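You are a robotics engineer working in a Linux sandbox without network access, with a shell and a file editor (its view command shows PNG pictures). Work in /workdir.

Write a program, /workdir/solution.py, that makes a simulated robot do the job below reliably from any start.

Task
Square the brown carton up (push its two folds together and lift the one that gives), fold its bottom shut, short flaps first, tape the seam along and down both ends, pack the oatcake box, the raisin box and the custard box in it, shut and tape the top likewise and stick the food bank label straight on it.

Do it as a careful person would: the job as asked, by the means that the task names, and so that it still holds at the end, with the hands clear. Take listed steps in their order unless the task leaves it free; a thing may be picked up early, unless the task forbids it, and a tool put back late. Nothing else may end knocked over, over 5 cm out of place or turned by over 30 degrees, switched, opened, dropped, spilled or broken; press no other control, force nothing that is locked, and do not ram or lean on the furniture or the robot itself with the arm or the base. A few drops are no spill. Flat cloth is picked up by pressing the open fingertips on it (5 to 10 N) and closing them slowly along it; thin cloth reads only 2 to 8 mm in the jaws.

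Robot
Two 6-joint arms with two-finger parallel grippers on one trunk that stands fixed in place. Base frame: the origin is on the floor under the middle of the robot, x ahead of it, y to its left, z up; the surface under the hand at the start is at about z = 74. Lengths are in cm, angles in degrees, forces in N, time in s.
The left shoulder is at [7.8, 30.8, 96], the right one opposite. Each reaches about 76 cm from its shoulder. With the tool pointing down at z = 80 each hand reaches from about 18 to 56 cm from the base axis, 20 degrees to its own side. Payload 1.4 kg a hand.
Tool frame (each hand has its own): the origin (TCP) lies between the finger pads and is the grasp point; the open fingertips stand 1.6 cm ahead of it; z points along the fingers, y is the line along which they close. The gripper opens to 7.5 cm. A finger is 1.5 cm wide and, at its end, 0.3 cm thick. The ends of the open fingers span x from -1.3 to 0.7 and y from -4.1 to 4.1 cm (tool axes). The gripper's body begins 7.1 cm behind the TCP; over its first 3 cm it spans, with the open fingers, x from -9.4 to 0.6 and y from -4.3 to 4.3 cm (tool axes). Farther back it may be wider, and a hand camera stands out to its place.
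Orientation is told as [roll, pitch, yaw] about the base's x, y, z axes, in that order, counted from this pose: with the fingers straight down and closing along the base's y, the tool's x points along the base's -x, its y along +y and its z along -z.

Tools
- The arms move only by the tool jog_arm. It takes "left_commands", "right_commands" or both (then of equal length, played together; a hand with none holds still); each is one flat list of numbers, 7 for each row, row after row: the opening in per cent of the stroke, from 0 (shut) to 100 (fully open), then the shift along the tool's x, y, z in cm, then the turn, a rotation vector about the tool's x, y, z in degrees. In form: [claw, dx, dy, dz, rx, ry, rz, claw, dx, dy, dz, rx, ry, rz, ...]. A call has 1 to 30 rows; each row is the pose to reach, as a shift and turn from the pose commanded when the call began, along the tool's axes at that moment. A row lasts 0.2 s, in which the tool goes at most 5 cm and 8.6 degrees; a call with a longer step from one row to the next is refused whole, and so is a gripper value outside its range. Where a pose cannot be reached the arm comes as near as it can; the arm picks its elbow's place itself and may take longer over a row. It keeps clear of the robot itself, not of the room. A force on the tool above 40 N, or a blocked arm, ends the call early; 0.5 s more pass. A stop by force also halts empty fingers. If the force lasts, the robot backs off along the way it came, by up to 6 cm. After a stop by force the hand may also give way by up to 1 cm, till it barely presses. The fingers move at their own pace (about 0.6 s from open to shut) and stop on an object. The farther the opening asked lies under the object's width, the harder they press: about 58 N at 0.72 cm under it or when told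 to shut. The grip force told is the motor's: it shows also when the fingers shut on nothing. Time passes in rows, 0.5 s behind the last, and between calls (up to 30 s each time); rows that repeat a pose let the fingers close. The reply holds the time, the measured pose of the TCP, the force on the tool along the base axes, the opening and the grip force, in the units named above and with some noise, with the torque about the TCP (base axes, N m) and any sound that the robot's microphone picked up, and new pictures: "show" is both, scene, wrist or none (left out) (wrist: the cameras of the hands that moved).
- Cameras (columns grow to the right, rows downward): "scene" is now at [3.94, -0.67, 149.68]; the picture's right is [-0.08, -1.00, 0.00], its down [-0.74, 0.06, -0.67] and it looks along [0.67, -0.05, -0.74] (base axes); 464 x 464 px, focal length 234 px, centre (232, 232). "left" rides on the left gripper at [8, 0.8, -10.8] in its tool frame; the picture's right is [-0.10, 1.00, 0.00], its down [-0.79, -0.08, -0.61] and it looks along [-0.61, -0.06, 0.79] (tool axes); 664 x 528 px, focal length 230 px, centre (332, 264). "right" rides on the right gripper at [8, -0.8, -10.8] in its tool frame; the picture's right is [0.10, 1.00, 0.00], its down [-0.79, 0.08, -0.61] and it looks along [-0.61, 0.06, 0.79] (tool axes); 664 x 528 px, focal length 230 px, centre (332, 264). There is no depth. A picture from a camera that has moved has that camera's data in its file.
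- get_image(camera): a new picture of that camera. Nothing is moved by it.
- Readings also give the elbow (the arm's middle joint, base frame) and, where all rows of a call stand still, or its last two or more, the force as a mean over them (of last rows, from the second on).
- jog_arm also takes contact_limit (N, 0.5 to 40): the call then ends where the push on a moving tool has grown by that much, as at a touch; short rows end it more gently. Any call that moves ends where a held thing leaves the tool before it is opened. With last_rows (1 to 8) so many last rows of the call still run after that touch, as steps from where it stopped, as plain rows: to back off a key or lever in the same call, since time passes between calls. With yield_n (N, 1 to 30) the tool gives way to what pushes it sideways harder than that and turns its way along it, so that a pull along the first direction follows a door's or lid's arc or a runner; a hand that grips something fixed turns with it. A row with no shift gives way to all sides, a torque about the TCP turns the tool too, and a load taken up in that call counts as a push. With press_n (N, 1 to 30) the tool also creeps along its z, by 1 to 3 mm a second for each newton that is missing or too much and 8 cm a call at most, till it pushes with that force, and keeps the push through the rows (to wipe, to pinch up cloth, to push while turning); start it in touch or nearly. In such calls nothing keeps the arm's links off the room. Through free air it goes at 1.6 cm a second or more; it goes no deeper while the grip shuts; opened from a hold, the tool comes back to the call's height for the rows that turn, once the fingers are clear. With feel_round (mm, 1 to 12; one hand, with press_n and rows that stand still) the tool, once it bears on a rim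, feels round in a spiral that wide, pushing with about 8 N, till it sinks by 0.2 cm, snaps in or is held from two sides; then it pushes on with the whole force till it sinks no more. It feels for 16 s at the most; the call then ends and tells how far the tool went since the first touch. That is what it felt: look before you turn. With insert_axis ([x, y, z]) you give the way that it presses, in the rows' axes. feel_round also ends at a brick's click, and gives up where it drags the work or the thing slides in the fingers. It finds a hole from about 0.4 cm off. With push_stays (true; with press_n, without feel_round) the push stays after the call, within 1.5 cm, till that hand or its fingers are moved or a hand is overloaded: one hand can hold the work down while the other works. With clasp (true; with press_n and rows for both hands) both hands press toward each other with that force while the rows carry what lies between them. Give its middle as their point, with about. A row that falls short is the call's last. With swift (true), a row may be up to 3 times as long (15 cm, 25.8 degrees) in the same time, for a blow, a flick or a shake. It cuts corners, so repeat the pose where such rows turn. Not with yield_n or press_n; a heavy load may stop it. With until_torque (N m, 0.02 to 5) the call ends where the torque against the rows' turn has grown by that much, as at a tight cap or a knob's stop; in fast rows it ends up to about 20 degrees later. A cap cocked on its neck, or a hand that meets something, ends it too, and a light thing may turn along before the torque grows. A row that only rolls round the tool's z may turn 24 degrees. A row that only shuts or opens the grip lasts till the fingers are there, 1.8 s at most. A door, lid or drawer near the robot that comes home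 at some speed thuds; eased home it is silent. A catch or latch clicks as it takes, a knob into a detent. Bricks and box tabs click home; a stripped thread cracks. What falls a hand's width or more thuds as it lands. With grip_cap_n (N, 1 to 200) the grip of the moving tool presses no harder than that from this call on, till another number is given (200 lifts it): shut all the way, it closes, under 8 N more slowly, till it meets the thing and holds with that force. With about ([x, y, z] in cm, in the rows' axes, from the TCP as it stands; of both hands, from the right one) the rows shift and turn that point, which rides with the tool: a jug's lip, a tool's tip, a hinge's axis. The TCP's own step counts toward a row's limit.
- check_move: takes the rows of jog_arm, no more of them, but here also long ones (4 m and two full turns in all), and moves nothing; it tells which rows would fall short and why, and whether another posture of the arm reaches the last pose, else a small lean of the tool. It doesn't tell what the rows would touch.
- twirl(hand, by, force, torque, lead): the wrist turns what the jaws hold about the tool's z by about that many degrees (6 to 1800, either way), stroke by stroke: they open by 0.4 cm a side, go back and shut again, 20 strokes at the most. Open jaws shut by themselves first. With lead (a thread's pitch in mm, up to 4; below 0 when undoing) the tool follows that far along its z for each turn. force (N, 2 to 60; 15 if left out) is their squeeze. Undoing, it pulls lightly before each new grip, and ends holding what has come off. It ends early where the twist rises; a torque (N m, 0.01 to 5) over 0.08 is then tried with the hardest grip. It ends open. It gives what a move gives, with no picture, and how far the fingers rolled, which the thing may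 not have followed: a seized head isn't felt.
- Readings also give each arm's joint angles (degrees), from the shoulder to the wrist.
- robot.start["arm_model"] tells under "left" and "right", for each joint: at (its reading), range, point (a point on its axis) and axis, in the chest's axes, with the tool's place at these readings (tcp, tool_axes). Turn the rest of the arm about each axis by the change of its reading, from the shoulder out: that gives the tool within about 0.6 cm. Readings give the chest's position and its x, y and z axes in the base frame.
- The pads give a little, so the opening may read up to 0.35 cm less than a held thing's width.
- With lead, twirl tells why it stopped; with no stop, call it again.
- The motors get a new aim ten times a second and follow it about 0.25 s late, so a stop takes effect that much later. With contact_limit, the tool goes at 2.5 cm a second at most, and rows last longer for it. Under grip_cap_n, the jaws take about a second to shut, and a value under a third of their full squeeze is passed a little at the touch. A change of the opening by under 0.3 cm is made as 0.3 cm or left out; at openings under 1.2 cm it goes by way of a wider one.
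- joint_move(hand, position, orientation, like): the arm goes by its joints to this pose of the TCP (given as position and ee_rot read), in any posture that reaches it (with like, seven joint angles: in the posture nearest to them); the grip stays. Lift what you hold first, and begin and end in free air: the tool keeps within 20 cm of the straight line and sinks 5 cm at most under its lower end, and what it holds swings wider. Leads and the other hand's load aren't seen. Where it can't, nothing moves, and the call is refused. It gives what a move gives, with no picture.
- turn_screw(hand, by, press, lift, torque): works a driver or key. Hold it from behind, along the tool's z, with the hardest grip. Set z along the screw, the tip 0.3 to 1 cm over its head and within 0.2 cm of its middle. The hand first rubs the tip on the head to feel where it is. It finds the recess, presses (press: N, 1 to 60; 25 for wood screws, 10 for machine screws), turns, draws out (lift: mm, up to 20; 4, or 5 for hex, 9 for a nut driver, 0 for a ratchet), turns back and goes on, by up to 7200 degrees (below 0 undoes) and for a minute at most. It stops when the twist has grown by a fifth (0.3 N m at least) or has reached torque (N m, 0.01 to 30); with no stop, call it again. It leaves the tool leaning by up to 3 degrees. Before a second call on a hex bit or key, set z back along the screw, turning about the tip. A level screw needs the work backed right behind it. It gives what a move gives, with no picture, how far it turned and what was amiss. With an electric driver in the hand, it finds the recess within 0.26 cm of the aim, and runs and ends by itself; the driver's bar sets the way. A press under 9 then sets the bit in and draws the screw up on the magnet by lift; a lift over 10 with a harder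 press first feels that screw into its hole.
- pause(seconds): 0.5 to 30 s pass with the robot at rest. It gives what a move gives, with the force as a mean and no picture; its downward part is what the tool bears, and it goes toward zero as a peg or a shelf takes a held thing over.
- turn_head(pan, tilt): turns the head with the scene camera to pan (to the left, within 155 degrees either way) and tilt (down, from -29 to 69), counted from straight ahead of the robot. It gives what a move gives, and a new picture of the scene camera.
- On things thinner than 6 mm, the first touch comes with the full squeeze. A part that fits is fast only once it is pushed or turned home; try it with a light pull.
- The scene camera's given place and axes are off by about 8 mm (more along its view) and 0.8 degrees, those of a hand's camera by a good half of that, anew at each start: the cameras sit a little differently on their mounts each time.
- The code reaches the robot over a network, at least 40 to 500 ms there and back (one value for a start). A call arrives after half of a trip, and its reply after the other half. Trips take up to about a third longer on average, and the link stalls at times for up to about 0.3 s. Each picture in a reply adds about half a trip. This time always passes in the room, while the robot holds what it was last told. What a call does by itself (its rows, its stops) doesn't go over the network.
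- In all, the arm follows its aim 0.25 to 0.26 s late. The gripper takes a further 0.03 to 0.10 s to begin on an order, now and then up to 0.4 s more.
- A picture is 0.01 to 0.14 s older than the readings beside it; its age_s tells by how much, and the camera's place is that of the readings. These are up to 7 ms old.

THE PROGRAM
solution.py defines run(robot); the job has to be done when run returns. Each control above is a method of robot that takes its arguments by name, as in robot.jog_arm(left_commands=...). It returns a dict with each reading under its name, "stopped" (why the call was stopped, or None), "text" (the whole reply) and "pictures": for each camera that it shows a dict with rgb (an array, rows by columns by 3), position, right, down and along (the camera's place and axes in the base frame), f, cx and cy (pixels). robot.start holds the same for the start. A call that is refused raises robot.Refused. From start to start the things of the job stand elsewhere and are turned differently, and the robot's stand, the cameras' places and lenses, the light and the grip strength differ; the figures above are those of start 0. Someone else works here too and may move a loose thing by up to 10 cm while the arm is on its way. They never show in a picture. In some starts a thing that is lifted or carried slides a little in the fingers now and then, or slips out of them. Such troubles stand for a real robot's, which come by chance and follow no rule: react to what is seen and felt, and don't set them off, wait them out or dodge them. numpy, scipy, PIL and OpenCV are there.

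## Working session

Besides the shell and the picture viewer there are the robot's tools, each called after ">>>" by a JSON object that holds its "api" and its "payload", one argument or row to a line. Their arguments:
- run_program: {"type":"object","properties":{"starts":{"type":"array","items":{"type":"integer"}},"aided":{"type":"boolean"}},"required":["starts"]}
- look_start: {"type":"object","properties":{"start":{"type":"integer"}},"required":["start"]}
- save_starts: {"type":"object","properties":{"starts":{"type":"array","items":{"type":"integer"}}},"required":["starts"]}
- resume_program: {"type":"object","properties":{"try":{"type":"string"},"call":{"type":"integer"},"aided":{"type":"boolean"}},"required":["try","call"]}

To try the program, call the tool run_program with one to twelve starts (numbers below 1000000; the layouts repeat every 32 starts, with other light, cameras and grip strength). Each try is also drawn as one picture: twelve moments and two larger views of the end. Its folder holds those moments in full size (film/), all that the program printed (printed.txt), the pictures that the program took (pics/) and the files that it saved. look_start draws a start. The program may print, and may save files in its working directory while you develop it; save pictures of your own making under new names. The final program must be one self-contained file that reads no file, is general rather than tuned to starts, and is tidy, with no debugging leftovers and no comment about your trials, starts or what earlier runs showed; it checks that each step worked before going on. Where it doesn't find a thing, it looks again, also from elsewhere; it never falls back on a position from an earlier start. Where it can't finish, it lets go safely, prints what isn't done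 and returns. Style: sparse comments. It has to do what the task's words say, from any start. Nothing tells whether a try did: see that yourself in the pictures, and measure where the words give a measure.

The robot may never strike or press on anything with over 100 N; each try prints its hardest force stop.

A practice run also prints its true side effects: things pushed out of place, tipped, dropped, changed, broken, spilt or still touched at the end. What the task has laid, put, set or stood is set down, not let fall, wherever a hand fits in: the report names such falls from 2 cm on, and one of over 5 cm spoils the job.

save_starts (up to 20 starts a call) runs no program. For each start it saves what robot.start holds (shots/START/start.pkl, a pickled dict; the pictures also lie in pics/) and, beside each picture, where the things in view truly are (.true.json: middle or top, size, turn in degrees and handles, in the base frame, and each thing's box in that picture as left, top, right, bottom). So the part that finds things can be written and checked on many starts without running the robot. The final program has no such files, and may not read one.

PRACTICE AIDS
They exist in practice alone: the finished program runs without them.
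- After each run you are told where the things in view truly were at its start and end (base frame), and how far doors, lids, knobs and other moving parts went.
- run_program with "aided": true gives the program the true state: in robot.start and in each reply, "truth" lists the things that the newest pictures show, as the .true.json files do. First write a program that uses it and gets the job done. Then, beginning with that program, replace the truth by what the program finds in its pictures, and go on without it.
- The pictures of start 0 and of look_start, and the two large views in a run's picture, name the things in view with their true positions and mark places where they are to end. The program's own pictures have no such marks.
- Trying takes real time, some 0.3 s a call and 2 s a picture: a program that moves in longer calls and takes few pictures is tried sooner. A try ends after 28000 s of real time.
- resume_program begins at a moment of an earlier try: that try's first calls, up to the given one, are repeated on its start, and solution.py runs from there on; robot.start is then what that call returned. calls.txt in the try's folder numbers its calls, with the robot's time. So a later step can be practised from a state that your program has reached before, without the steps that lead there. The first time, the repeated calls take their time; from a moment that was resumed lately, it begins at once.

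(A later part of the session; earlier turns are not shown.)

```bash
cd /workdir && cat src/job.py | head -520
```

```text
# ---------------------------------------------------------------- looking and recovering

class Worker(Body):
    def __init__(self, robot):
        super().__init__(robot)
        self.table = Block((65, -10, TABLE - 10), 0, (90, 150, 10))
        self.things, self.packed, self.put_down = {}, [], None
        self.form, self.hinge = FLAT_FORM, UPTURNED
        self.label = self.gun_home = self.feeder_home = None

    def blocks(self, *without):
        return [self.table] + [b for name, b in self.things.items() if name not in without]

    def slack(self, hand, aims, *without):
        """The least room, in cm, that these aims leave to the joints' limits and to things not meant to be touched."""
        least = np.inf
        for aim in aims:
            q, margin = aim.joints(hand)
            if margin < 0:
                return margin - 10
            s = balls(hand, q, (aim.grip or 0) * 0.075)
            asked = balls(hand, q + give(hand, q, aim.p, aim.f)) if aim.f.any() else s
            least = min(least, margin / 3, off_plate(s), off_plate(asked), *(b.gap(s) for b in self.blocks(*without)[1:]))
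        return least

    def go(self, left=None, right=None, **options):
        if not self.move(left, right, **options):
            raise Trouble('an arm was stopped')

    def one(self, hand, aims, **options):
        self.go(**{hand: aims}, **options)

    def both(self, aims, **options):
        self.go(*map(aims, HANDS), **options)

    def wait(self, seconds):
        self.take(self.robot.pause(seconds=seconds))

    def look(self):
        picture = self.robot.get_image(camera='scene')['pictures']['scene']
        arms = np.vstack([self.shape(h, ik(h, arm.p, arm.R)[0]) for h, arm in self.arm.items()])
        self.sight = Sight(View(picture, self.mount), arms)
        return self.sight

    def peer(self, hand):
        """A look through a hand's camera, with the dark fingers left out."""
        sight = Sight(View(self.robot.get_image(camera=hand)['pictures'][hand]))
        sight.seen = 1 - cv2.dilate(np.uint8(sight.shade.max(2) < 0.42) * (sight.mask['dark'] > 0.9) * (sight.mask['oatcake box'] < 0.5), KERNEL)
        return sight

    def seek(self, name, finder):
        """Finds a thing in the newest picture, or else from other places."""
        found = finder(self.sight)
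        for pan, tilt in ((25, 62), (-25, 62)):
            if found is None:
                self.take(self.robot.turn_head(pan=pan, tilt=tilt))
                found = finder(self.look())
                self.take(self.robot.turn_head(**HEAD))
        for hand in HANDS:
            if found is None:
                self.travel(**{hand: LOOKOUT[hand]})
                found = finder(self.peer(hand))
                self.rest()
        if found is None:
            raise Trouble(f'the {name} is not to be seen as it should be')
        return found

    def survey(self):
        self.rest()
        self.look()
        for name in BOXES:
            if name not in self.packed:
                self.things[name] = self.seek(name, lambda sight: sight.box(name, self.top))
        self.things['gun'] = self.seek('tape gun', lambda sight: sight.gun(self.top))
        self.find_label(self.label is None)
        note(self, 'survey')

    def find_label(self, needed):
        def finder(sight):
            return sight.label(Block((self.edge + 36, self.side - 50, TABLE), 0, (36, 100, 5)))

        self.label = self.seek('label', finder) if needed else finder(self.sight) or self.label
        self.things['feeder'] = Block(self.label.at(1.4), self.label.yaw, (14.2, 12, 7.6))

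    def likeliest(self, sight, forms):
        fits = [(sight.card(self.top, self.things.get('gun'), form), form) for form in forms]
        return max((f for f in fits if f[0] and f[0].fit > 0.88), key=lambda f: f[0].fit, default=None)

    def find_carton(self, *forms):
        """Surveys the table and finds the carton in the form it last had, or in the likeliest of those given."""
        self.survey()
        self.things['carton'], self.form = self.seek('carton', lambda sight: self.likeliest(sight, forms or [self.form]))
        note(self, 'carton')
        return self.things['carton']

    def expect(self, place, form=None):
        self.form = form or self.form
        self.things['carton'] = Block(place.foot, place.yaw, self.form.size)

    def unmoved(self, name, old, new, within):
        note(self, 'unmoved', name, new and (new.foot - old.foot)[:2], new and round(wrap(new.yaw - old.yaw, 180), 1), getattr(new, 'fit', ''))
        if new is None or norm(new.foot - old.foot) > within or abs(wrap(new.yaw - old.yaw, 180)) > 5 * within:
            raise Trouble(f'the {name} has moved')

    def confirm_carton(self):
        self.unmoved('carton', self.things['carton'], self.look().card(self.top, self.things.get('gun'), self.form), 1.6)

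    def back_off(self):
        """Sets down what a hand still holds and takes both hands clear."""
        for hand, arm in self.arm.items():
            if arm.width < 1 and arm.held is not None:
                arm.held = arm.load = self.put_down = None
            way, arm.way_out = arm.way_out, []
            if not way and norm(arm.p - REST[hand].p) > 4:
                grip = arm.grip if arm.held is not None or arm.grip < 5 and arm.width < 0.15 else min(100, arm.width / 0.075 + 30)
                here = Aim(arm.p, arm.R, TCP, grip=grip)
                backward = -arm.R[:, 2] * (arm.held is None)
                options = [here.but(by) for by in (backward * 5 + Z * 3, backward * 2 + Z * 5, Z * 5, Z * 2)]
                way = [here, next((aim for aim in options if self.slack(hand, [aim], *self.things) > 0), here)]
            if way:
                self.move(**{hand: way}, step=1.2)
        put_down, self.put_down = self.put_down, None
        if put_down:
            put_down()

    def attempt(self, step, *args, tries=4):
        for left in reversed(range(tries)):
            try:
                return step(*args)
            except Trouble as trouble:
                print(f'{step.__name__}: {trouble}')
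                self.back_off()
                if not left:
                    raise


# ---------------------------------------------------------------- the job

class Job(Worker):
    def begin(self):
        self.rest()
        self.mount = find_mount(self.take(self.robot.turn_head(**HEAD))['pictures']['scene'])
        self.edge, self.side = self.look().table()
        self.top = Block((self.edge + 26, self.side - 63, TABLE), 0, (52, 126, 5))
        self.find_carton()

    def make_room(self):
        """Eases the label feeder back a little where it leaves the carton too little room."""
        self.find_carton()
        self.feeder_home = self.feeder_home or self.label
        label = self.label
        by = min(58 - self.things['feeder'].corners()[:, 0].min(), 3.6 - norm(label.foot - self.feeder_home.foot))
        if by > 1.5:
            del self.things['feeder']
            self.travel(*(feeder_aim(label, h, -4).but(Z * 2) for h in HANDS))
            self.both(lambda h: feeder_aim(label, h, -1.5))
            self.steady(*HANDS)
            self.both(lambda h: feeder_aim(label, h, 0.4), step=0.6)
            touch = {h: self.arm[h].point()[0] - feeder_aim(label, h, 0).p[0] for h in HANDS}
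            self.both(lambda h: [feeder_aim(label, h, touch[h] + d, 6) for d in (0, by)], step=0.5)
            note(self, 'feeder', 'food bank label')
            self.both(lambda h: [feeder_aim(label, h, by), feeder_aim(label, h, -4).but(Z * 2)], step=1.5)
            self.things['feeder'] = Block(label.at(1.4) + X * by, label.yaw, (14.2, 12, 7.6))
            self.find_carton()

    @property
    def spot(self):
        """Where the carton is worked on."""
        limit = self.things['feeder'].corners()[:, 0].min() - 15
        return Block((max(min(39, limit), self.edge + 9), -1, TABLE), 0, self.form.size)

    # ------------------------------------------------------------ boxes

    def grasps(self, name, options):
        box = self.things[name]
        opening = (box.size[1] + 1.7) / 0.075
        rated = []
        for grasp in options:
            aims = [box_aim(box, grasp, up, opening) for up in (0, 5)]
            if min(aim.joints('left')[1] for aim in aims) > 3:
                room = min(self.slack('left', aims[:1], name), 0.5)
                rated.append((abs(grasp[0]) * 3 + abs(grasp[1]) / 2 + abs(grasp[2]) * 2 - room * 25, room, grasp))
        return [grasp for _, room, grasp in sorted(rated) if room > -0.8]

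    def lift_box(self, name, grasp):
        box = self.things[name]
        opening = (box.size[1] + 1.7) / 0.075
        self.travel(box_aim(box, grasp, 5, opening))
        self.go(box_aim(box, grasp, 3.2))
        self.steady('left')
        self.unmoved(name, box, self.peer('left').box(name, Block(box.foot, 0, (24, 24, 4))), 2.2)
        self.go(box_aim(box, grasp), step=1)
        if self.left.p[2] > self.left.aim.point(TCP)[2] + 1:
            raise Trouble(f'a finger came down on the {name}')
        self.go(box_aim(box, grasp, grip=0), hold=5, grip_cap_n=12)
        note(self, 'box', name, self.left.width)
        if abs(self.left.width - box.size[1]) > 0.7:
            raise Trouble(f'missed the {name}')
        del self.things[name]
        aim = self.left.aim
        along = aim.R.T @ box.W
        self.left.held = np.array([[*(aim.at + along @ A(x, 0, 2)), 3] for x in np.linspace(-1, 1, 3) * (box.size[0] / 2 - 2)])
        self.left.load, self.put_down = (1.2, aim.at), lambda: self.set_box(name, box, grasp)
        self.go(box_aim(box, grasp, 5.5), step=2)

    def release(self, by):
        self.left.held = self.left.load = self.put_down = None
        self.go(self.left.aim.but(grip=min(100, (self.left.width + by) / 0.075)), hold=3)

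    def set_box(self, name, place, grasp):
        self.travel(box_aim(place, grasp, 5.5))
        self.go([box_aim(place, grasp, 1.5), box_aim(place, grasp, -0.2)], step=1.2)
        self.release(1.7)
        self.things[name] = place
        self.go(box_aim(place, grasp, 5))

    def parking(self, name, grasp, handy):
        """A free place at the left for a box held so; if handy, one where an upright hand can take it again."""
        box, level = self.things[name], (grasp[0], grasp[1], 0, grasp[3])
        others = self.blocks(name)[1:] + [Block((50, -16.5, TABLE), 0, (70, 80, 5))]
        places = [Block((x, y, TABLE), yaw, box.size) for x in np.arange(max(self.edge + 4.5, 27), 64, 1.5)
                  for y in np.arange(self.side - 4.5, 28, -1) for yaw in (0, 90, 180, -90)]
        for place in sorted(places, key=lambda b: b.foot[0] - b.foot[1] + abs(wrap(b.yaw - box.yaw)) / 40):
            rim = place.rim()
            if rim[:, 0].min() < self.edge + 1.5 or rim[:, 1].max() > self.side - 1.5 or min(b.gap(rim) for b in others) < 2.7:
                continue
            slack = [self.slack('left', [box_aim(place, g, up, 97) for up in (0, 5.5)], name)
                     for g in (level, (0, 0, 0, 0), (0, 0, 0, 180))]
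            if slack[0] > 0.5 and (not handy or max(slack[1:]) > 0.5):
                return place, level
        return None

    def park(self, name):
        options = [(shift, pitch, side, turn) for turn in (0, 180) for shift in (0, 2, -2)
                   for pitch in range(-50, 51, 10) for side in (0, 8, -8, 16, -16, 24, -24)]
        for handy, grasp in product((True, False), self.grasps(name, options)[:6]):
            found = self.parking(name, grasp, handy)
            if found:
                self.lift_box(name, grasp)
                self.set_box(name, *found)
                return True
        return False

    def clear_table(self):
        zone = Block((38, -14.5, TABLE), 0, (46, 80, 5))
        for _ in range(6):
            self.find_carton()
            names = [name for name in BOXES if name in self.things and zone.gap(self.things[name].rim()) < 0]
            if not names:
                return
            if not any(self.park(name) for name in sorted(names, key=lambda name: -self.things[name].foot[1])):
                break
        raise Trouble('no way to move the boxes aside')

    # ------------------------------------------------------------ squaring up

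    def opening_slack(self, flat):
        swept = Block(flat.at(0, 6), flat.yaw, (25.2, 49.4, 15))
        room = min(spacing(b, swept) for name, b in self.things.items() if name != 'carton')
        room = min(room, flat.at(-14, 6)[0] - self.edge, flat.corners()[:, 0].min() - self.edge + 2)
        if room < 0:
            return room - 3
        tube = Block(flat.at(0, 7.6), flat.yaw, TUBE)
        left = [pin_aim(flat, x, 0, (0, 0, -f)) for x, f in ((-1.6, 0), (-1.6, 11), (1, 22))]
        right = [raise_aim(flat, 0.2, a, out) for a, out in ((0, 2.5), (45, 0), (90, 0), (140, 0))]
        right += [upend_aim(tube, self.spot, 0, *more, grip=100) for more in ((45, -2.5), (27, 2.5, 0))]
        return min(room, self.slack('left', left, 'carton'), self.slack('right', right, 'carton'))

    def flat_place(self, flat):
        places = [Block((x, y, TABLE), yaw, FLAT) for x in np.arange(35, 54, 1.0) for y in range(-26, -3, 2) for yaw in range(-20, 21, 5)]
        places.sort(key=lambda b: norm(b.foot - flat.foot) + abs(b.yaw - flat.yaw) / 6 + abs(b.yaw) / 4 + abs(b.foot[1] + 13) / 3)
        best = -np.inf, None
        for place in places:
            best = max(best, (self.opening_slack(place), place), key=lambda b: b[0])
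            if best[0] > 1.5:
                break
        return best

    def drag(self, flat, place):
        self.travel(*(drag_aim(flat, h, 6) for h in HANDS))
        self.confirm_carton()
        self.both(lambda h: drag_aim(flat, h, 0.2), step=1.5)
        z = {h: self.arm[h].point()[2] - TABLE for h in HANDS}
        way = [blend(flat, place, t) for t in np.linspace(0, 1, 5)]
        pull = {h: unit(drag_aim(place, h, 0).p - drag_aim(flat, h, 0).p + 1e-3) * 3 - Z * 6 for h in HANDS}
        self.both(lambda h: [drag_aim(flat, h, z[h], -Z * 6)] + [drag_aim(b, h, z[h], pull[h]) for b in way], step=1.2)
        self.both(lambda h: [drag_aim(place, h, z[h], -Z * 3), drag_aim(place, h, z[h]), drag_aim(place, h, 6)])
        self.expect(place)

    def lay_out(self):
        """Slides the flat carton to where both hands can open it."""
        for _ in range(3):
            flat = self.things['carton']
            slack, place = self.flat_place(flat)
            note(self, 'lay', place.foot, place.yaw, slack, self.opening_slack(flat))
            if self.opening_slack(flat) > min(slack - 0.5, 0.7) and abs(flat.yaw) < 22:
                return
            self.drag(flat, place)
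            self.find_carton()

    def pin(self, flat):
        """Gets the left fingertip onto the lower layer; returns the table's height as the right one reads it."""
        over = raise_aim(flat, 0, 0, 2.5)
        self.travel(pin_aim(flat, -1.6, 5), over.but(Z * 8))
        self.confirm_carton()
        self.go(pin_aim(flat, -1.6, -0.8), over.but(-Z * 0.6), step=1.2)
        z, floor = (self.arm[h].point()[2] - TABLE for h in HANDS)
        self.go(pin_aim(flat, -1.6, z, (0, 0, -11)))
        bare, x = self.left.point()[2], 1.0
        for up in (0.6, 0.85, 0.4):
            self.go([pin_aim(flat, x - 2.5, z + up + 0.4), pin_aim(flat, x - 1.8, z + up)], step=0.6)
            self.steady('left', within=0.12)
            self.go(pin_aim(flat, x, z + up), step=0.5)
            self.go(pin_aim(flat, x, z + 0.35, (0, 0, -11)))
            note(self, 'pin', round(self.left.point()[2] - bare, 2))
            if 0.12 < self.left.point()[2] - bare < 0.55:
                self.go(pin_aim(flat, x, z + 0.35, (3, 0, -22)))
                return floor
            self.go(pin_aim(flat, x, z + 1.2))
            x += 0.5
        raise Trouble('found no hold on the lower layer')

    def see_fold(self):
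        """The carton's outline when flat, and how far its wall stands up, with the hands on it."""
        carton, self.form = self.likeliest(self.look(), (FLAT_FORM, TUBE_FORM)) or (None, self.form)
        if carton is None:
            raise Trouble('lost sight of the carton')
        self.things['carton'] = carton
        note(self, 'carton')
        return unfolded(carton, self.form)

    def square_up(self):
        flat, angle = unfolded(self.find_carton(FLAT_FORM, TUBE_FORM), self.form)
        if angle > 84:
            return
        if self.form is FLAT_FORM:
            self.lay_out()
            flat = self.things['carton']
        floor = self.pin(flat)
        flat, angle = self.see_fold()
        self.go(right=[raise_aim(flat, floor + 0.3, angle, out) for out in (2, -1)], step=0.6)
        self.go(right=[raise_aim(flat, floor, max(a, angle), 0, 6) for a in (0, 3, 10, 20, 30, 45, 60)], step=1.2)
        bend = 132
        for _ in range(3):
            self.go(right=[raise_aim(flat, floor, a, 0, 4) for a in np.linspace(75, bend, 6)], step=1.2)
            note(self, 'bent', bend)
            self.wait(8)
            self.go(right=[raise_aim(flat, floor, a, 1) for a in (bend - 10, 112, 100)] + [raise_aim(flat, floor, 88, 5)], step=1.5)
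            angle = self.see_fold()[1]
            if not 55 < angle < 87:
                break
            bend = min(bend + (90 - angle) * 1.3, 152)
        self.go(self.left.aim.but(f=(0, 0, 0)))
        self.go(self.left.aim.but(flat.W @ A(-2.5, 1, 2)), self.right.aim.but((0, -3, 3)), step=1)
        self.go(self.left.aim.but(flat.W @ A(0, 5, 5)))
        if unfolded(self.find_carton(FLAT_FORM, TUBE_FORM), self.form)[1] < 84:
            raise Trouble('the carton is not square')

    def stand_up(self, hinge, form):
        """Takes the lying carton by its upper near flap and stands it on the spot."""
        def aim(angle, *more, **changes):
            return upend_aim(lying, spot, angle, *more, **changes)

        upright = standing(hinge, 0, 0)
        lying, spot = self.find_carton(form, upright), self.spot
        if self.form is form:
            self.travel(right=aim(0, 50, -3, grip=100).but((0, -3, 2)))
            self.confirm_carton()
            self.go(right=[aim(0, 45, -2.5, 0, 100), aim(0, up=0, grip=100)], step=2)
            self.go(right=[aim(0, up=0, grip=45), aim(10, grip=32), aim(20, grip=20)], step=1.5)
            self.go(right=aim(20), hold=4, grip_cap_n=20)
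            note(self, 'pinched', self.right.width)
            if not 0.1 < self.right.width < 1:
                raise Trouble('missed the flap')
            self.go(right=[aim(a) for a in range(27, 91, 9)], step=2, turn=3)
            note(self, 'stood')
            self.go(right=[aim(90, up=-0.2), aim(90, up=-0.2, grip=50)], step=1, hold=2)
            self.go(right=[aim(90, 70, -2.5, grip=70), aim(90, 55, -3.5, grip=70).but((-2, -5, 0))], step=1.5)
            self.expect(spot, upright)
            self.find_carton(form, upright)
        if self.form is form:
            raise Trouble('the carton did not stand up')
        self.hinge = hinge

    # ------------------------------------------------------------ moving the carton

    def clasp(self, aim):
        """Brings both fingertips onto opposite walls; returns how far out of their aims they bear."""
        self.travel(*(aim(h, 3.5, 0).but(Z * 2.5) for h in HANDS))
        self.confirm_carton()
        self.both(lambda h: aim(h, 1.5, 0), step=2)
        self.steady(*HANDS)
        self.both(lambda h: [aim(h, 0, 0), aim(h, -0.3, 4)], step=0.7)
        out = np.mean([(self.arm[h].point() - aim(h, 0, 0).p) @ (aim(h, 1, 0).p - aim(h, 0, 0).p) for h in HANDS])
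        note(self, 'clasp', round(out, 2))
        if abs(out) > 1.2:
            raise Trouble('the fingers did not meet the walls')
        return out

    def swing(self, goal, turn):
        """Holds two opposite walls between shut fingertips, slides the carton and turns it as far as the arms allow."""
        def aim(h, out, f, t=0, up=0):
            centre = carton.foot + (goal - carton.foot) * t + Z * (self.hinge - 2.8 + up)
            return clasp_aim(centre, way + by * t, reach, h, out, f, 0.7 * (f > 0))

        carton = self.things['carton']
        pairs = [(90 + wrap(carton.yaw + offset, 180), reach) for offset, reach in ((0, LONG), (90, WIDE))]
        strokes = [(np.clip(way + turn, 45, 135) - way, way, reach) for way, reach in pairs if abs(way - 90) < 53]
        by, way, reach = min(strokes, key=lambda s: abs(turn - s[0]))
        out = self.clasp(aim)
        self.both(lambda h: [aim(h, out, 5.5)] + [aim(h, out, 5.5, t, 0.4) for t in np.linspace(0, 1, 9)] + [aim(h, out, 5.5, 1)], step=1)
        note(self, 'swung')
        self.both(lambda h: [aim(h, out, 0, 1), aim(h, 2, 0, 1), aim(h, 2.5, 0, 1, 3)], step=1)
        self.expect(Block(goal, carton.yaw + by, carton.size))

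    def position(self, place=None, taped_end=False):
        """Brings the standing carton square onto its place; if asked, with its taped end to the left."""
        for _ in range(7):
            carton, goal = self.find_carton(), (place or self.spot).foot
            turn, off = -carton.yaw, carton.foot - goal
            if taped_end and self.sight.taped(carton, self.hinge + 0.3, -1) > self.sight.taped(carton, self.hinge + 0.3, 1) + 0.3:
                turn = (turn + 200) % 360 - 20 if abs(turn) < 20 else wrap(turn + 180)
            if abs(turn) < 8 and -1.6 < off[0] < 3 and abs(off[1]) < 3:
                return carton
            self.swing(goal, turn)
        raise Trouble('the carton does not come into place')

    def topple(self):
        """Lets the shut carton down on its far side, pivoting between two fingertips."""
        def aim(h, out, f, angle=0):
            return topple_aim(carton, edge, h, angle, out, f)

        shut = standing(UPTURNED, 90, 90)
        if self.sight.taped(self.find_carton(shut), UPTURNED + 0.3, 1) < 0.3:
            return
        carton, edge = self.position(), self.spot.at(-6)
        out = self.clasp(aim)
        self.both(lambda h: [aim(h, out, 6, a) for a in range(0, 91, 10)], step=1, hold=2)
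        note(self, 'toppled')
        self.both(lambda h: [aim(h, out, 0, 90), aim(h, 2, 0, 90), aim(h, 3.5, 0, 90).but(Z * 3)], step=1)
        self.expect(Block(edge + X * LYING[0] / 2, 0, LYING), LYING_FORM)
        if self.sight.taped(self.find_carton(LYING_FORM), LYING[2], 1) > 0.3:
            raise Trouble('the carton did not tip over')

    # ------------------------------------------------------------ flaps

    def crease(self, long, angles):
        """Folds two opposite flaps together, matching the fingers' push to how far they lag."""
        def aim(h, angle, out=0, push=0, down=0):
            aim = flap_aim(carton, self.hinge, h, long, angle, out, push)
            return aim.but(f=aim.f - Z * down)

        carton = self.position()
        self.travel(*(aim(h, 0, 3) for h in HANDS))
        self.confirm_carton()
        self.both(lambda h: aim(h, 0, 1.5))
        self.steady(*HANDS)
        self.both(lambda h: aim(h, 0), step=1)
        push, down = 5.5 if long else 4, dict.fromkeys(HANDS, 0)
        for angle in angles:
            for _ in range(3):
                self.both(lambda h: aim(h, angle, 0, push, down[h]), step=1)
                off = {h: arm.point(arm.aim.at) - arm.aim.p for h, arm in self.arm.items()}
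                lag = np.mean([flap_axes(carton, h, long, angle)[0] @ off[h] for h in HANDS])
                note(self, 'crease' if long else 'crs', angle, round(lag, 2), round(push, 1), A(*down.values()))
                push = np.clip(push + 1.8 * lag, 2, 12 if angle < 120 else 7)
                for h in HANDS:
                    down[h] = np.clip(down[h] + 1.5 * (off[h][2] - lag * sin(angle)), -3, 3)
                if lag < 0.45:
                    break
            if lag > 2:
                raise Trouble('a flap does not give')
        if long:
            self.both(lambda h: aim(h, angle, 0, 9))
        self.wait(4)
        self.both(lambda h: [aim(h, a, 1.5) for a in np.linspace(angle - 12, angle / 2, 5)], step=1.5)
        return carton

    def fold_short(self):
        carton = self.crease(False, (14, 24, 34, 46, 60, 75, 92, 110, 130, 146))
        self.both(lambda h: flap_aim(carton, self.hinge, h, False, 50, 4), step=2)
        note(self, 'short')
        folded = standing(self.hinge, 90, 0)
        self.find_carton(folded, self.form)
        if self.form is not folded:
            raise Trouble('a short flap still stands')

    def fold_long(self):
        carton, before = self.crease(True, (12, 18, 24, 30, 36, 43, 50, 58, 66, 74, 82, 90)), self.form
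        self.go(self.left.aim.but((0, 3, 4)), self.right.aim.but((-1, -6, 3)))
        note(self, 'short')
        self.expect(carton, standing(self.hinge, 90, 53))
        self.find_carton(self.form, before)
        if self.form is before:
            raise Trouble('a long flap still stands')

    def hold(self, carton):
        """Presses both long flaps shut under the left hand's open jaws."""
        above = carton.size[2] - self.hinge
        self.travel(hold_aim(carton, self.hinge, above + 3))
        self.confirm_carton()
        self.steady('left')
        self.go([hold_aim(carton, self.hinge, min(z, above), f) for z, f in ((4, 0), (2, 3), (0.4, 8), (0.4, 13))], step=1)
        note(self, 'held')
        if abs(self.left.point()[2] - self.left.aim.p[2]) > 1.3:
            raise Trouble('the flaps do not lie flat')
        self.things['carton'] = Block(carton.foot, carton.yaw, (*carton.size[:2], self.hinge + 0.3))

    # ------------------------------------------------------------ tape

    def confirm_gun(self, gun):
        self.unmoved('tape gun', gun, self.peer('right').gun(Block(gun.at(6), 0, (36, 36, 6))), 2.5)

    def swivel_gun(self, to):
        gun = self.things['gun']
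        self.travel(right=swivel_aim(gun, 8, 100))
        self.confirm_gun(gun)
        self.go(right=swivel_aim(gun), step=2)
```

```bash
cd /workdir && sed -n 520,720p src/job.py
```

```text
        self.go(right=swivel_aim(gun), step=2)
        self.go(right=swivel_aim(gun, 0, 0), hold=3, grip_cap_n=200)
        if not 1.5 < self.right.width < 3.6:
            raise Trouble('missed the tape gun')
        self.go(right=[swivel_aim(blend(gun, to, t), 0.5) for t in (0, 0.5, 1)] + [swivel_aim(to)], step=1, turn=3)
        self.go(right=swivel_aim(to, 0, 100), hold=2)
        self.go(right=swivel_aim(to, 8))
        self.things['gun'] = to
        self.survey()

    def gun_slack(self, gun):
        return self.slack('right', [gun_aim(gun, up) for up in (0, 8)], 'gun')

    def gun_station(self, gun):
        """The nearest place for the gun where the hand can take it the way it tapes with."""
        places = [Gun(gun.foot + (x, y, 0), yaw) for x, y, yaw in product(range(-10, 7, 2), range(-10, 11, 2), range(20, 61, 5))]
        others = self.blocks('gun')[1:] + [Block(self.spot.foot, 0, (40, 54, 10))]
        for place in sorted(places, key=lambda g: norm(g.at(9.5) - gun.at(9.5)) + abs(g.yaw - gun.yaw) / 6):
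            if place.at(-9)[0] > self.edge and self.gun_slack(place) > 3.5 and min(b.gap(place.rim()) for b in others) > 2:
                return place
        raise Trouble('no place to take the tape gun from')

    def ready_gun(self):
        self.survey()
        self.gun_home = self.gun_home or self.things['gun']
        for _ in range(2):
            if self.gun_slack(self.things['gun']) < 1:
                self.swivel_gun(self.gun_station(self.things['gun']))

    def stow_gun(self):
        """Leaves the gun as it was found."""
        for _ in range(3):
            self.survey()
            gun, home = self.things['gun'], self.gun_home
            if norm(gun.at(9.5) - home.at(9.5)) < 2 and abs(gun.yaw - home.yaw) < 10:
                return
            self.swivel_gun(home)
        raise Trouble('the tape gun is not back in its place')

    def take_gun(self):
        gun = self.things['gun']
        self.travel(right=gun_aim(gun, 8))
        self.go(right=gun_aim(gun, 3.5))
        self.steady('right')
        self.confirm_gun(gun)
        self.go(right=gun_aim(gun), step=1.2)
        self.go(right=gun_aim(gun, grip=0), hold=4, grip_cap_n=200)
        note(self, 'gun', self.right.width)
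        if not 1.5 < self.right.width < 3.6:
            raise Trouble('missed the tape gun')
        place = gun if self.gun_slack(gun) > 3 else self.gun_station(gun)
        del self.things['gun']
        self.right.held = np.column_stack([(GUN_BALLS[:, :3] - 2 * X) @ GUN_GRIP, GUN_BALLS[:, 3]])
        self.right.load, self.put_down = (4.5, GUN_GRIP.T @ X * 8), lambda: self.set_gun(place)
        self.go(right=gun_aim(gun, 10, 0), step=2)
        return place

    def set_gun(self, place):
        self.travel(right=gun_aim(place, 9, 0), step=3, turn=6)
        self.go(right=[gun_aim(place, 3, 0), gun_aim(place, 0.3, 0)], step=1.2)
        self.right.held = self.right.load = self.put_down = None
        self.go(right=gun_aim(place, 0, 0), step=1)
        self.go(right=gun_aim(place), hold=3)
        self.things['gun'] = place
        self.go(right=gun_aim(place, 8), step=2)

    def run_tape(self, carton):
        """Lays tape up the right end wall and along the seam to just past its middle."""
        def aim(*more):
            return roller_aim(carton, self.hinge, roller, *more)

        def where():
            return carton.W.T @ (self.right.point(roller) - carton.at(z=self.hinge))

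        roller = GUN_GRIP.T @ (ROLLER - 2 * X)
        self.travel(right=aim(-LONG - 6, -3), step=3, turn=6)
        self.steady('right')
        seen = self.look().roller(self.right.point(roller))
        note(self, 'roller', seen is not None and seen - self.right.point(roller))
        if seen is None:
            raise Trouble('the tape gun sits askew in the hand')
        roller = self.right.R.T @ (seen - self.right.p)
        self.go(right=aim(-LONG - 3.5, -5.5), step=1)
        self.steady('right')
        self.go(right=aim(-LONG + 0.3, -5.5), step=0.7, hold=1)
        wall = where()[1]
        note(self, 'wall', where())
        self.right.way_out = [aim(-LONG - 5, 0), aim(-LONG - 6, 5)]
        self.go(right=[aim(wall, -5.5, 4), aim(wall, -1, 4)], step=0.7)
        for z in np.arange(-0.4, 4.5, 0.6):
            self.go(right=aim(wall, z, 4), step=0.7)
            note(self, 'up', round(z, 1), where())
            if where()[1] > wall + 1.1:
                break
        else:
            raise Trouble('the roller did not get over the edge')
        self.right.way_out, top = [], where()[2]
        self.go(right=[aim(wall + 3, top, 0, -2), aim(wall + 2.2, top, 0, -4.5), aim(wall + 14.2, top, 0.5, -4.5)], step=0.7)
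        note(self, 'top', where())
        self.go(right=[aim(wall + 14.2, top), aim(wall + 13, top + 4), aim(wall + 4, top + 6)], step=1.2)

    def tape_end(self, second):
        self.ready_gun()
        carton = self.position(taped_end=second)
        self.hold(carton)
        place = self.take_gun()
        self.run_tape(carton)
        self.set_gun(place)
        self.go([hold_aim(carton, self.hinge, 0.4), hold_aim(carton, self.hinge, 5)], step=1.2)
        self.travel(REST['left'], inspect_aim(carton, self.hinge))
        down = self.peer('right').tape_down(carton, self.hinge)
        carton = self.find_carton(standing(self.hinge, 90, 90), self.form)
        along = min(self.sight.taped(carton, self.hinge + 0.3, side) for side in (-1, 1)[:1 + second])
        note(self, 'taped', along, down)
        if along < 0.9 or down < 3:
            raise Trouble('the tape does not cover the seam and the end')
        self.expect(carton, standing(self.hinge, 90, 90))

    # ------------------------------------------------------------ packing

    def pack(self, name):
        self.position()
        size, count = BOXES[name], len(self.packed)
        if count < 2:
            side, shift, yaw, floor = (-1, 1)[count], 0.5, -90, 0.7
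            way = [(0, 2, 21, 0), (0, 2, 12, 0), (0, 2, 5.8, 0), (side * 3, -0.8, 5.8, 8), (side * 3.7, -0.8, 3, 12), (side * 4, 0, 2.2, 12), (side * 4, 0, floor + 0.2, 12)]
        else:
            side, shift, yaw, floor = 0, -2.2, 0, 4.7
            way = [(-1.2, 0, z, 0) for z in (21, 16, 12, 7, floor - 0.3)]
        options = [(shift, 0, 0, turn) for turn in (0, 180)]
        if not self.grasps(name, options) and self.park(name):
            self.find_carton()
        if not self.grasps(name, options):
            raise Trouble(f'no hold on the {name}')
        carton, aims = self.things['carton'], []
        for x, y, z, tilt in way:
            aim = box_aim(Block(carton.at(x, y, z), carton.yaw + yaw, size), (shift, 0, 0, 0))
            aims.append(eased('left', aim.but(R=rotv(-carton.W @ Y * side * tilt) @ aim.R)))
        self.lift_box(name, self.grasps(name, options)[0])
        self.travel(aims[0], step=3)
        self.steady('left')
        self.confirm_carton()
        for i, aim in enumerate(aims[1:]):
            self.left.way_out = aims[i::-1]
            self.go(aim, step=1.2, show='both')
            note(self, 'pack', name)
        self.release(1)
        self.go(aims[-2::-1], step=1.5)
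        self.left.way_out = []
        if not self.peer('left').patches(name, Block(carton.foot, carton.yaw, (15, 22, 8)), 15, 2):
            raise Trouble(f'the {name} is not in the carton')
        self.packed.append(name)

    # ------------------------------------------------------------ label

    def stick_label(self):
        carton = self.position()
        self.find_label(True)
        label = self.label
        hand, other = 'left', 'right'
        tilt = 55
        self.travel(**{hand: label_aim(label, hand, -4, 2, tilt=tilt)})
        self.one(hand, label_aim(label, hand, -1.5, tilt=tilt))
        self.steady(hand)
        self.one(hand, label_aim(label, hand, 1.5, tilt=tilt), step=1, show='both')
        self.one(hand, label_aim(label, hand, 1.5, 1, 0, tilt), hold=6, grip_cap_n=15, show='both')
        note(self, 'pinch', 'food bank label')
        self.one(hand, [label_aim(label, hand, 1, 4, 0, tilt), label_aim(label, hand, -4, 13, 0, tilt)], step=1.5, show='both')
        note(self, 'peeled', 'food bank label')
        self.arm[hand].held = np.array([[0, -SIDE[hand] * 0, z, 4] for z in (4, 8.5)], float)
        self.travel(**{hand: stick_aim(carton, hand, -3, 11)}, show='both')
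        self.steady(hand)
        note(self, 'over', 'food bank label')
        self.arm[hand].held = None
        self.one(hand, [stick_aim(carton, hand, -9.7 * (1 - cos(a)), 0.6 + 9.7 * sin(a)) for a in (48, 36, 24, 12, 0)], step=0.8, show='both')
        note(self, 'laid', 'food bank label')
        self.travel(**{other: rub_aim(carton, other, 0, 4, 5)})
        self.one(other, [rub_aim(carton, other, 0, y, up, f) for y, up, f in ((3.8, 0, 0), (3.8, 0, 6), (3.8, 1, 0), (0.3, 1.5, 0), (0.3, 0, 0), (0.3, 0, 9))], step=1)
        self.one(hand, stick_aim(carton, hand, 0.3, 1.2, 20), hold=3)
        self.one(hand, [stick_aim(carton, hand, 4.5, 1.2, 20), stick_aim(carton, hand, 12, 6, 20)], step=0.8)
        note(self, 'free', 'food bank label')
        for y in (-3.8, 0, 3.8):
            self.one(other, [rub_aim(carton, other, x, y, up, f) for x in (-2.2, 2.2) for up, f in ((1.5, 0), (0, 0), (0, 6), (0, 0), (1.5, 0))], step=1.5)
        self.one(other, rub_aim(carton, other, 0, 6, 6))
        self.survey()
        note(self, 'done', 'food bank label')

    def plan(self):
        def shut(end):
            return [(f'fold the {end} short flaps', self.fold_short), (f'fold the {end} long flaps', self.fold_long),
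                    (f'tape one end of the {end}', self.tape_end, False), (f'tape the other end of the {end}', self.tape_end, True)]

        return [('find the things', self.begin), ('clear the table', self.clear_table), ('make room', self.make_room),
                ('square the carton up', self.square_up), ('stand it on end', self.stand_up, UPTURNED, TUBE_FORM), *shut('bottom'),
                ('tip it over', self.topple), ('stand it upright', self.stand_up, UPRIGHT, LYING_FORM),
                *((f'pack the {name}', self.pack, name) for name in BOXES), *shut('top'),
                ('stick the label on', self.stick_label), ('put the tape gun back', self.stow_gun)]
```

```bash
cd /workdir && cat src/poses.py && cat src/kin.py
```

```text
# ---------------------------------------------------------------- the things, and the hands' poses on them

TABLE = 74.0
LONG, WIDE, WALL, FLAP = 11.2, 7.7, 10.1, 7.5
FLAT, TUBE, LYING = A(25.2, 37.4, 1.3), A(25.2, 22.8, 15.8), A(17.9, 22.8, 15.8)
UPTURNED, UPRIGHT = 17.7, 10.6
BOXES = {'oatcake box': A(13, 5.6, 4), 'raisin box': A(10, 5.4, 3.6), 'custard box': A(11, 5.5, 4.2)}
LABEL, FEEDER = A(11.4, 7.6, 7.5), A(11.8, 12, 7.5)
GUN_GRIP = frame(A(cos(60), 0, -sin(60)), A(1, 0, 1))
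HEAD = {'pan': 0, 'tilt': 69}
LOOKOUT = {hand: Aim((30, 36 * s, 108), lean(-35 * s, 12), TCP, grip=100) for hand, s in SIDE.items()}
HUB, ROLLER = A(12.8, 2.7, 0), A(23.4, -3.4, 0)
GUN_BALLS = np.array([[-4, 0, 0, 2.2], [0, 0, 0, 2.2], [4, 0, 0, 2.2], [*HUB, 5.6], [18, -1, 0, 3.5], [*ROLLER, 2]])


class Gun(Block):
    """The tape gun lying on its side, told by the middle of its handle."""

    def __init__(self, foot, yaw):
        super().__init__(foot, yaw, (0, 0, 0))

    def rim(self):
        return np.array([[*self.at(x, y, 2.9), r] for x, y, _, r in GUN_BALLS])

    def gap(self, s):
        return apart(self.rim(), s)


def eased(hand, aim):
    """The aim with the tool leant outward just as far as the arm needs."""
    axis = unit(np.cross(aim.p - A(6, 30 * SIDE[hand], 0), Z))
    leant = (aim.but(R=rotv(axis * tilt) @ aim.R) for tilt in range(0, 46, 3))
    return next((a for a in leant if a.joints(hand)[1] > 3), aim)


def box_aim(box, grasp, up=0, grip=None):
    """grasp: how far the jaws sit from the middle, and their pitch, side lean and turn on the box."""
    shift, pitch, side, turn = grasp
    W = box.W @ rotv(Z * turn)
    R = W @ rpy(side, pitch, 0)
    tcp = W @ A(shift, 0, box.size[2] - 0.7 - abs(side) / 40)
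    return Aim(box.at(z=up), R, -R.T @ tcp, grip=grip)


def drag_aim(flat, hand, z, f=(0, 0, 0)):
    return eased(hand, Aim(flat.at(-2, 14 * SIDE[hand], z), lean(-40, 25) if hand == 'left' else lean(15, 15), f=f, grip=0))


def pin_aim(flat, x, z, f=(0, 0, 0)):
    """The left fingertip between the two layers at the near edge, x deep."""
    pitch = np.interp(flat.at(-12.6, 6)[0], [27, 32], [22, 30])
    return Aim(flat.at(x - 12.6, 6, z), flat.W @ rotv(-Y * pitch) @ rotv(-X * 10) @ lean(0, 0, -90), f=flat.W @ A(*f), grip=0)


def raise_aim(flat, floor, angle, out=0, f=0):
    """The right fingertip on the fold that gives, with its wall raised to an angle."""
    up, r = np.interp(angle, [0, 20, 60, 90], [0, 0.8, 1.6, 0]), np.interp(angle, [60, 90], [15, 13.4])
    inward = A(0, sin(angle), cos(angle))
    p = A(np.interp(angle, [45, 100], [-10, 1.5]), -3.75 - r * cos(angle), floor + r * sin(angle))
    p -= inward * (0.35 + out) if angle > 60 else Y * out
    forward = np.interp(flat.at(-10, -18.7)[0], [30, 38], [0, 22])
    R = rotv(X * np.interp(angle, [0, 30, 80, 140], [48, 45, 25, 20])) @ lean(0, np.interp(angle, [30, 100], [forward, 2]))
    return Aim(flat.at(*p), flat.W @ R, TIP + A(0, 0.35 * up, -up), flat.W @ (Y if angle < 90 else inward) * f, 0)


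def upend_aim(lying, spot, angle, pitch=None, depth=2.5, up=0.5, grip=0):
    """The right jaws round the upper near flap, with the carton tipped over its far edge by an angle."""
    k, length = np.interp(angle, [10, 55], [0, 1]), lying.size[0]
    W, pitch = rotv(Z * (lying.yaw * (1 - k) + spot.yaw * k)), pitch or np.clip(angle, 27, 84)
    edge = lying.at(length / 2) * (1 - k) + spot.at(-WIDE) * k
    R = rotv(Y * pitch) @ frame(A(cos(30), sin(30), 0), A(sin(30), -cos(30), 0))
    return Aim(edge + W @ rotv(Y * angle) @ A(depth - length, -1.5, 15.4) + Z * up, W @ R, TCP, grip=grip)


def flap_axes(carton, hand, long, angle):
    """A folding flap's outward normal, and the way from its crease to its edge."""
    out = carton.W @ (-X if long else Y) * SIDE[hand]
    return np.array([out * cos(angle) + Z * sin(angle), Z * cos(angle) - out * sin(angle)])


def flap_aim(carton, hinge, hand, long, angle, out=0, push=0):
    s, axes = SIDE[hand], flap_axes(carton, hand, long, angle)
    if long:
        p = carton.at(-s * WIDE, 2 * s - 1, hinge) + A(0.5 + out, np.interp(angle, [30, 90], [6, 5.5])) @ axes
        R, at = lean(0, np.interp(carton.foot[0], [36, 39], [54, 60])) if s > 0 else lean(91, 57), TIP
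    else:
        p = carton.at(0, s * LONG, hinge - 0.4) + A(0.3 + out, 5.5) @ axes
        R, at = lean(-s * 90, np.interp(angle, [0, 90, 135, 150], [50, 42, 28, 19])), TIP + X * 0.5 * (angle < 60)
    return Aim(p, carton.W @ R, at, -push * axes[0], 100 * (long and s > 0))


def hold_aim(carton, hinge, z, f=0):
    return Aim(carton.at(0, 6.5, hinge + z), carton.W @ lean(-90, 50), f=-Z * f, grip=100)


def swivel_aim(gun, up=0, grip=None):
    return eased('right', Aim(gun.at(2, 0, 2.9 + up), gun.W @ DOWN, TCP, grip=grip))


def gun_aim(gun, up=0, grip=100):
    return Aim(gun.at(2, 0, 2.9 + up), gun.W @ GUN_GRIP, TCP, grip=grip)


def roller_aim(carton, hinge, roller, y, z, fy=0, fz=0):
    R = rotv(-X * 8) @ np.column_stack([-Z, -Y, -X]) @ rotv(-Z * 9) @ GUN_GRIP
    return Aim(carton.at(0, y, hinge + z), carton.W @ R, roller, carton.W @ A(0, fy, fz), 0)


def inspect_aim(carton, hinge):
    return eased('right', Aim(carton.at(0, -LONG - 11, hinge + 3), carton.W @ lean(90, 55), TCP, grip=100))


def clasp_aim(centre, way, reach, hand, out=0, f=0, lift=0):
    """A shut fingertip on the wall whose normal heads `way` (the left hand's), or on the one opposite."""
    outward = SIDE[hand] * A(cos(way), sin(way), 0)
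    return Aim(centre + outward * (reach + 0.4 + out), lean(-SIDE[hand] * 74, 40), TIP, -outward * f + Z * lift, 0)


def topple_aim(carton, edge, hand, angle, out=0, f=0):
    """A shut fingertip as a pivot on an end wall, with the carton tipped over its far edge by an angle."""
    s, k = SIDE[hand], np.interp(angle, [0, 40], [0, 1])
    W = rotv(Z * carton.yaw * (1 - k))
    p = carton.at(WIDE) * (1 - k) + edge * k + W @ rotv(Y * angle) @ A(-12.3, s * (LONG + 0.4 + out), 12)
    return Aim(p, W @ rotv(-Y * 12) @ rotv(-X * 42 * s) @ DOWN, f=-W @ Y * s * f, grip=0)


def feeder_aim(label, hand, by, f=0):
    return Aim(label.at(-3.3, 5 * SIDE[hand], 3.5) + X * by, lean(-32 * SIDE[hand] + label.yaw / 2, 52), f=X * f, grip=0)


def label_aim(label, hand, depth, up=0, grip=40, tilt=68):
    return Aim(label.at(depth - 5.7, 0, 7.5 + up), label.W @ lean(0, tilt, 90 * SIDE[hand]), grip=grip)


def stick_aim(carton, hand, back, up, grip=0):
    s = SIDE[hand]
    return Aim(carton.at(0, s * (4 + back), UPRIGHT + 0.2 + up), carton.W @ lean(-90 * s, 55, 90 * s), grip=grip)


def rub_aim(carton, hand, x, y, up, f=0):
    s = SIDE[hand]
    return Aim(carton.at(x, s * y, UPRIGHT + 0.2 + up), carton.W @ lean(-90 * s, 40), f=-Z * f, grip=0)


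def spacing(a, b):
    return min(a.gap(b.rim()), b.gap(a.rim()))


def blend(a, b, t):
    return Block(a.foot + (b.foot - a.foot) * t, a.yaw + (b.yaw - a.yaw) * t, a.size)
from itertools import combinations, permutations, product

import cv2
import numpy as np
from scipy.optimize import least_squares
from scipy.spatial.transform import Rotation as Rot

X, Y, Z = np.eye(3)
DOWN = np.diag([-1.0, 1.0, -1.0])


def A(*v):
    return np.array(v, float)


def norm(v):
    return float(np.linalg.norm(v))


def unit(v):
    return np.asarray(v, float) / norm(v)


def sin(a):
    return np.sin(np.radians(a))


def cos(a):
    return np.cos(np.radians(a))


def wrap(a, period=360):
    return (a + period / 2) % period - period / 2


def heading(v):
    return float(np.degrees(np.arctan2(v[1], v[0])))


def rotv(v):
    return cv2.Rodrigues(np.radians(np.asarray(v, float)))[0]


def logr(R):
    return Rot.from_matrix(R).as_rotvec(degrees=True)


def rpy(r, p, y):
    return rotv(Z * y) @ rotv(Y * p) @ rotv(X * r) @ DOWN


def to_rpy(R):
    return Rot.from_matrix(R @ DOWN).as_euler('xyz', degrees=True)


def frame(z, x):
    z = unit(z)
    x = unit(x - z * np.dot(x, z))
    return np.column_stack([x, np.cross(z, x), z])


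def lean(way, tilt, roll=0):
    """Fingers tilted from straight down toward a heading, then rolled."""
    return rotv(Z * way) @ rotv(-Y * tilt) @ rotv(Z * roll) @ DOWN


# ---------------------------------------------------------------- arm model

SIDE = {'left': 1, 'right': -1}
UPPER, FORE, BEND, WRIST, HAND, CRANK = 26.4, 25.22, 13.76, 7.4, 16.55, 4.45
LIMITS = np.array([[-148, 173], [-88, 118], [16, 175], [-88, 88], [2, 178], [-118, 118]], float)
STIFFNESS = A(80, 80, 80, 10, 10, 10)
FRICTION = A(0.33, 0.52, 0.55, 0.6, 0.52, 0.35)


def ik(hand, p, R):
    """Joint angles for a TCP pose, and their least distance from a limit."""
    s, z = SIDE[hand], R[:, 2]
    w = p - CRANK * R[:, 0] - HAND * z - A(6, 30 * s, 96)
    az = np.arctan2(w[1], w[0])
    e, n = A(np.cos(az), np.sin(az), 0), A(-np.sin(az), np.cos(az), 0)
    side = np.arcsin(np.clip(z @ n, -1, 1))
    pitch = (np.arctan2(z @ e, z[2]) + 0.5) % (2 * np.pi) - 0.5
    r = np.hypot(w[0], w[1]) - 2 - WRIST * np.sin(pitch)
    v = w[2] - WRIST * np.cos(pitch)
    c = (r * r + v * v - UPPER ** 2 - FORE ** 2) / (2 * UPPER * FORE)
    elbow = np.arccos(np.clip(c, -1, 1))
    shoulder = np.arctan2(r, v) - np.arctan2(FORE * np.sin(elbow), UPPER + FORE * np.cos(elbow))
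    x0 = np.cos(pitch) * e - np.sin(pitch) * Z
    roll = np.arctan2(R[:, 0] @ np.cross(z, x0), R[:, 0] @ x0)
    q = np.degrees([-s * az, shoulder, elbow, pitch - shoulder - elbow, s * side, -s * roll])
    q += [0, 0, BEND, -BEND, 90, 0]
    return q, min((q - LIMITS[:, 0]).min(), (LIMITS[:, 1] - q).min()) + min(0, (1 - c) * 200)


def chain(hand, q):
    """TCP pose, and a point and the axis of each joint."""
    s = SIDE[hand]
    e, n = A(cos(q[0]), -s * sin(q[0]), 0), A(s * sin(q[0]), cos(q[0]), 0)
    pitch, side, roll = q[1] + q[2] + q[3], s * (q[4] - 90), -s * q[5]
    p0 = A(6, 30 * s, 96)
    p1 = p0 + 2 * e
    p2 = p1 + UPPER * (sin(q[1]) * e + cos(q[1]) * Z)
    p3 = p2 + FORE * (sin(q[1] + q[2] - BEND) * e + cos(q[1] + q[2] - BEND) * Z)
    d = sin(pitch) * e + cos(pitch) * Z
    p4 = p3 + WRIST * d
    z, x0 = cos(side) * d + sin(side) * n, cos(pitch) * e - sin(pitch) * Z
    x = cos(roll) * x0 + sin(roll) * np.cross(z, x0)
    R = np.column_stack([x, np.cross(z, x), z])
    return p4 + CRANK * x + HAND * z, R, np.array([p0, p1, p2, p3, p4, p4]), np.array([-s * Z, n, n, n, -s * x0, -s * z])


def fk(hand, q):
    return chain(hand, q)[:2]


def give(hand, q, point, force):
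    """Degrees by which the joints must be aimed further to exert a force at a point."""
    points, axes = chain(hand, q)[2:]
    return np.degrees(np.cross(axes, point - points) @ force / 100 / STIFFNESS)



# ---------------------------------------------------------------- arm shape

PLATE = A(16, 87)
FINGER = np.array([[-0.3, 0.1, 1.0, 0.6], [-0.6, 0.3, -0.6, 0.9], [-0.6, 0.6, -2.6, 1.2], [-2.6, 0.6, -2.6, 1.1],
                   [-1, 1, -5, 1.7], [-4.2, 1, -5, 1.7]])
PALM = np.array([[x, y, -7.4, 1.6] for x in (-0.9, -4.4, -7.9) for y in (-2.8, 0, 2.8)]
                + [[-4.4, 0, -11.5, 3], [-4.4, 0, -16.5, 3.2], [1.5, 0, -12.2, 0.9], [5, 0, -12, 0.9], [8.5, 0, -11.6, 1.9]])


def balls(hand, q, width=0):
    """The hand and forearm as spheres (x, y, z, radius); the fingers come first."""
    p, R, joints, axes = chain(hand, q)
    finger = FINGER + [0, width / 2, 0, 0]
    tool = np.vstack([finger, finger * [1, -1, 1, 1], PALM])
    arm = [[*(joints[4] + SIDE[hand] * axes[4] * 6.5), 3.8], [*joints[3], 3.8]]
    arm += [[*(joints[2] + (joints[3] - joints[2]) * t), 3.5] for t in (0, 0.3, 0.55, 0.8)]
    return np.vstack([np.column_stack([p + tool[:, :3] @ R.T, tool[:, 3]]), arm])


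def off_plate(s):
    d = s[:, [0, 2]] - PLATE
    return (np.linalg.norm(np.maximum(d, 0), axis=1) + np.minimum(d.max(1), 0) - s[:, 3]).min()


def apart(a, b):
    return (np.linalg.norm(a[:, None, :3] - b[None, :, :3], axis=2) - a[:, None, 3] - b[None, :, 3]).min()


class Block:
    """An upright cuboid: the middle of its underside, its turn and its size."""

    def __init__(self, foot, yaw, size):
        self.foot, self.yaw, self.size, self.W = A(*foot), yaw, A(*size), rotv(Z * yaw)

    def at(self, x=0, y=0, z=0):
        return self.foot + self.W @ A(x, y, z)

    def corners(self):
        return np.array([self.at(*(self.size * (x, y, z))) for z in (0, 1)
                         for x, y in ((0.5, 0.5), (0.5, -0.5), (-0.5, -0.5), (-0.5, 0.5))])

    def rim(self):
        """Points round the lower edge, as spheres of no size."""
        c = self.corners()[:4] + Z
        points = np.vstack([np.linspace(a, b, int(norm(b - a) / 2) + 2) for a, b in zip(c, np.roll(c, 1, 0))])
        return np.column_stack([points, np.zeros(len(points))])

    def gap(self, s):
        d = np.abs((s[:, :3] - self.at(z=self.size[2] / 2)) @ self.W) - self.size / 2
        return (np.linalg.norm(np.maximum(d, 0), axis=1) + np.minimum(d.max(1), 0) - s[:, 3]).min()
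```

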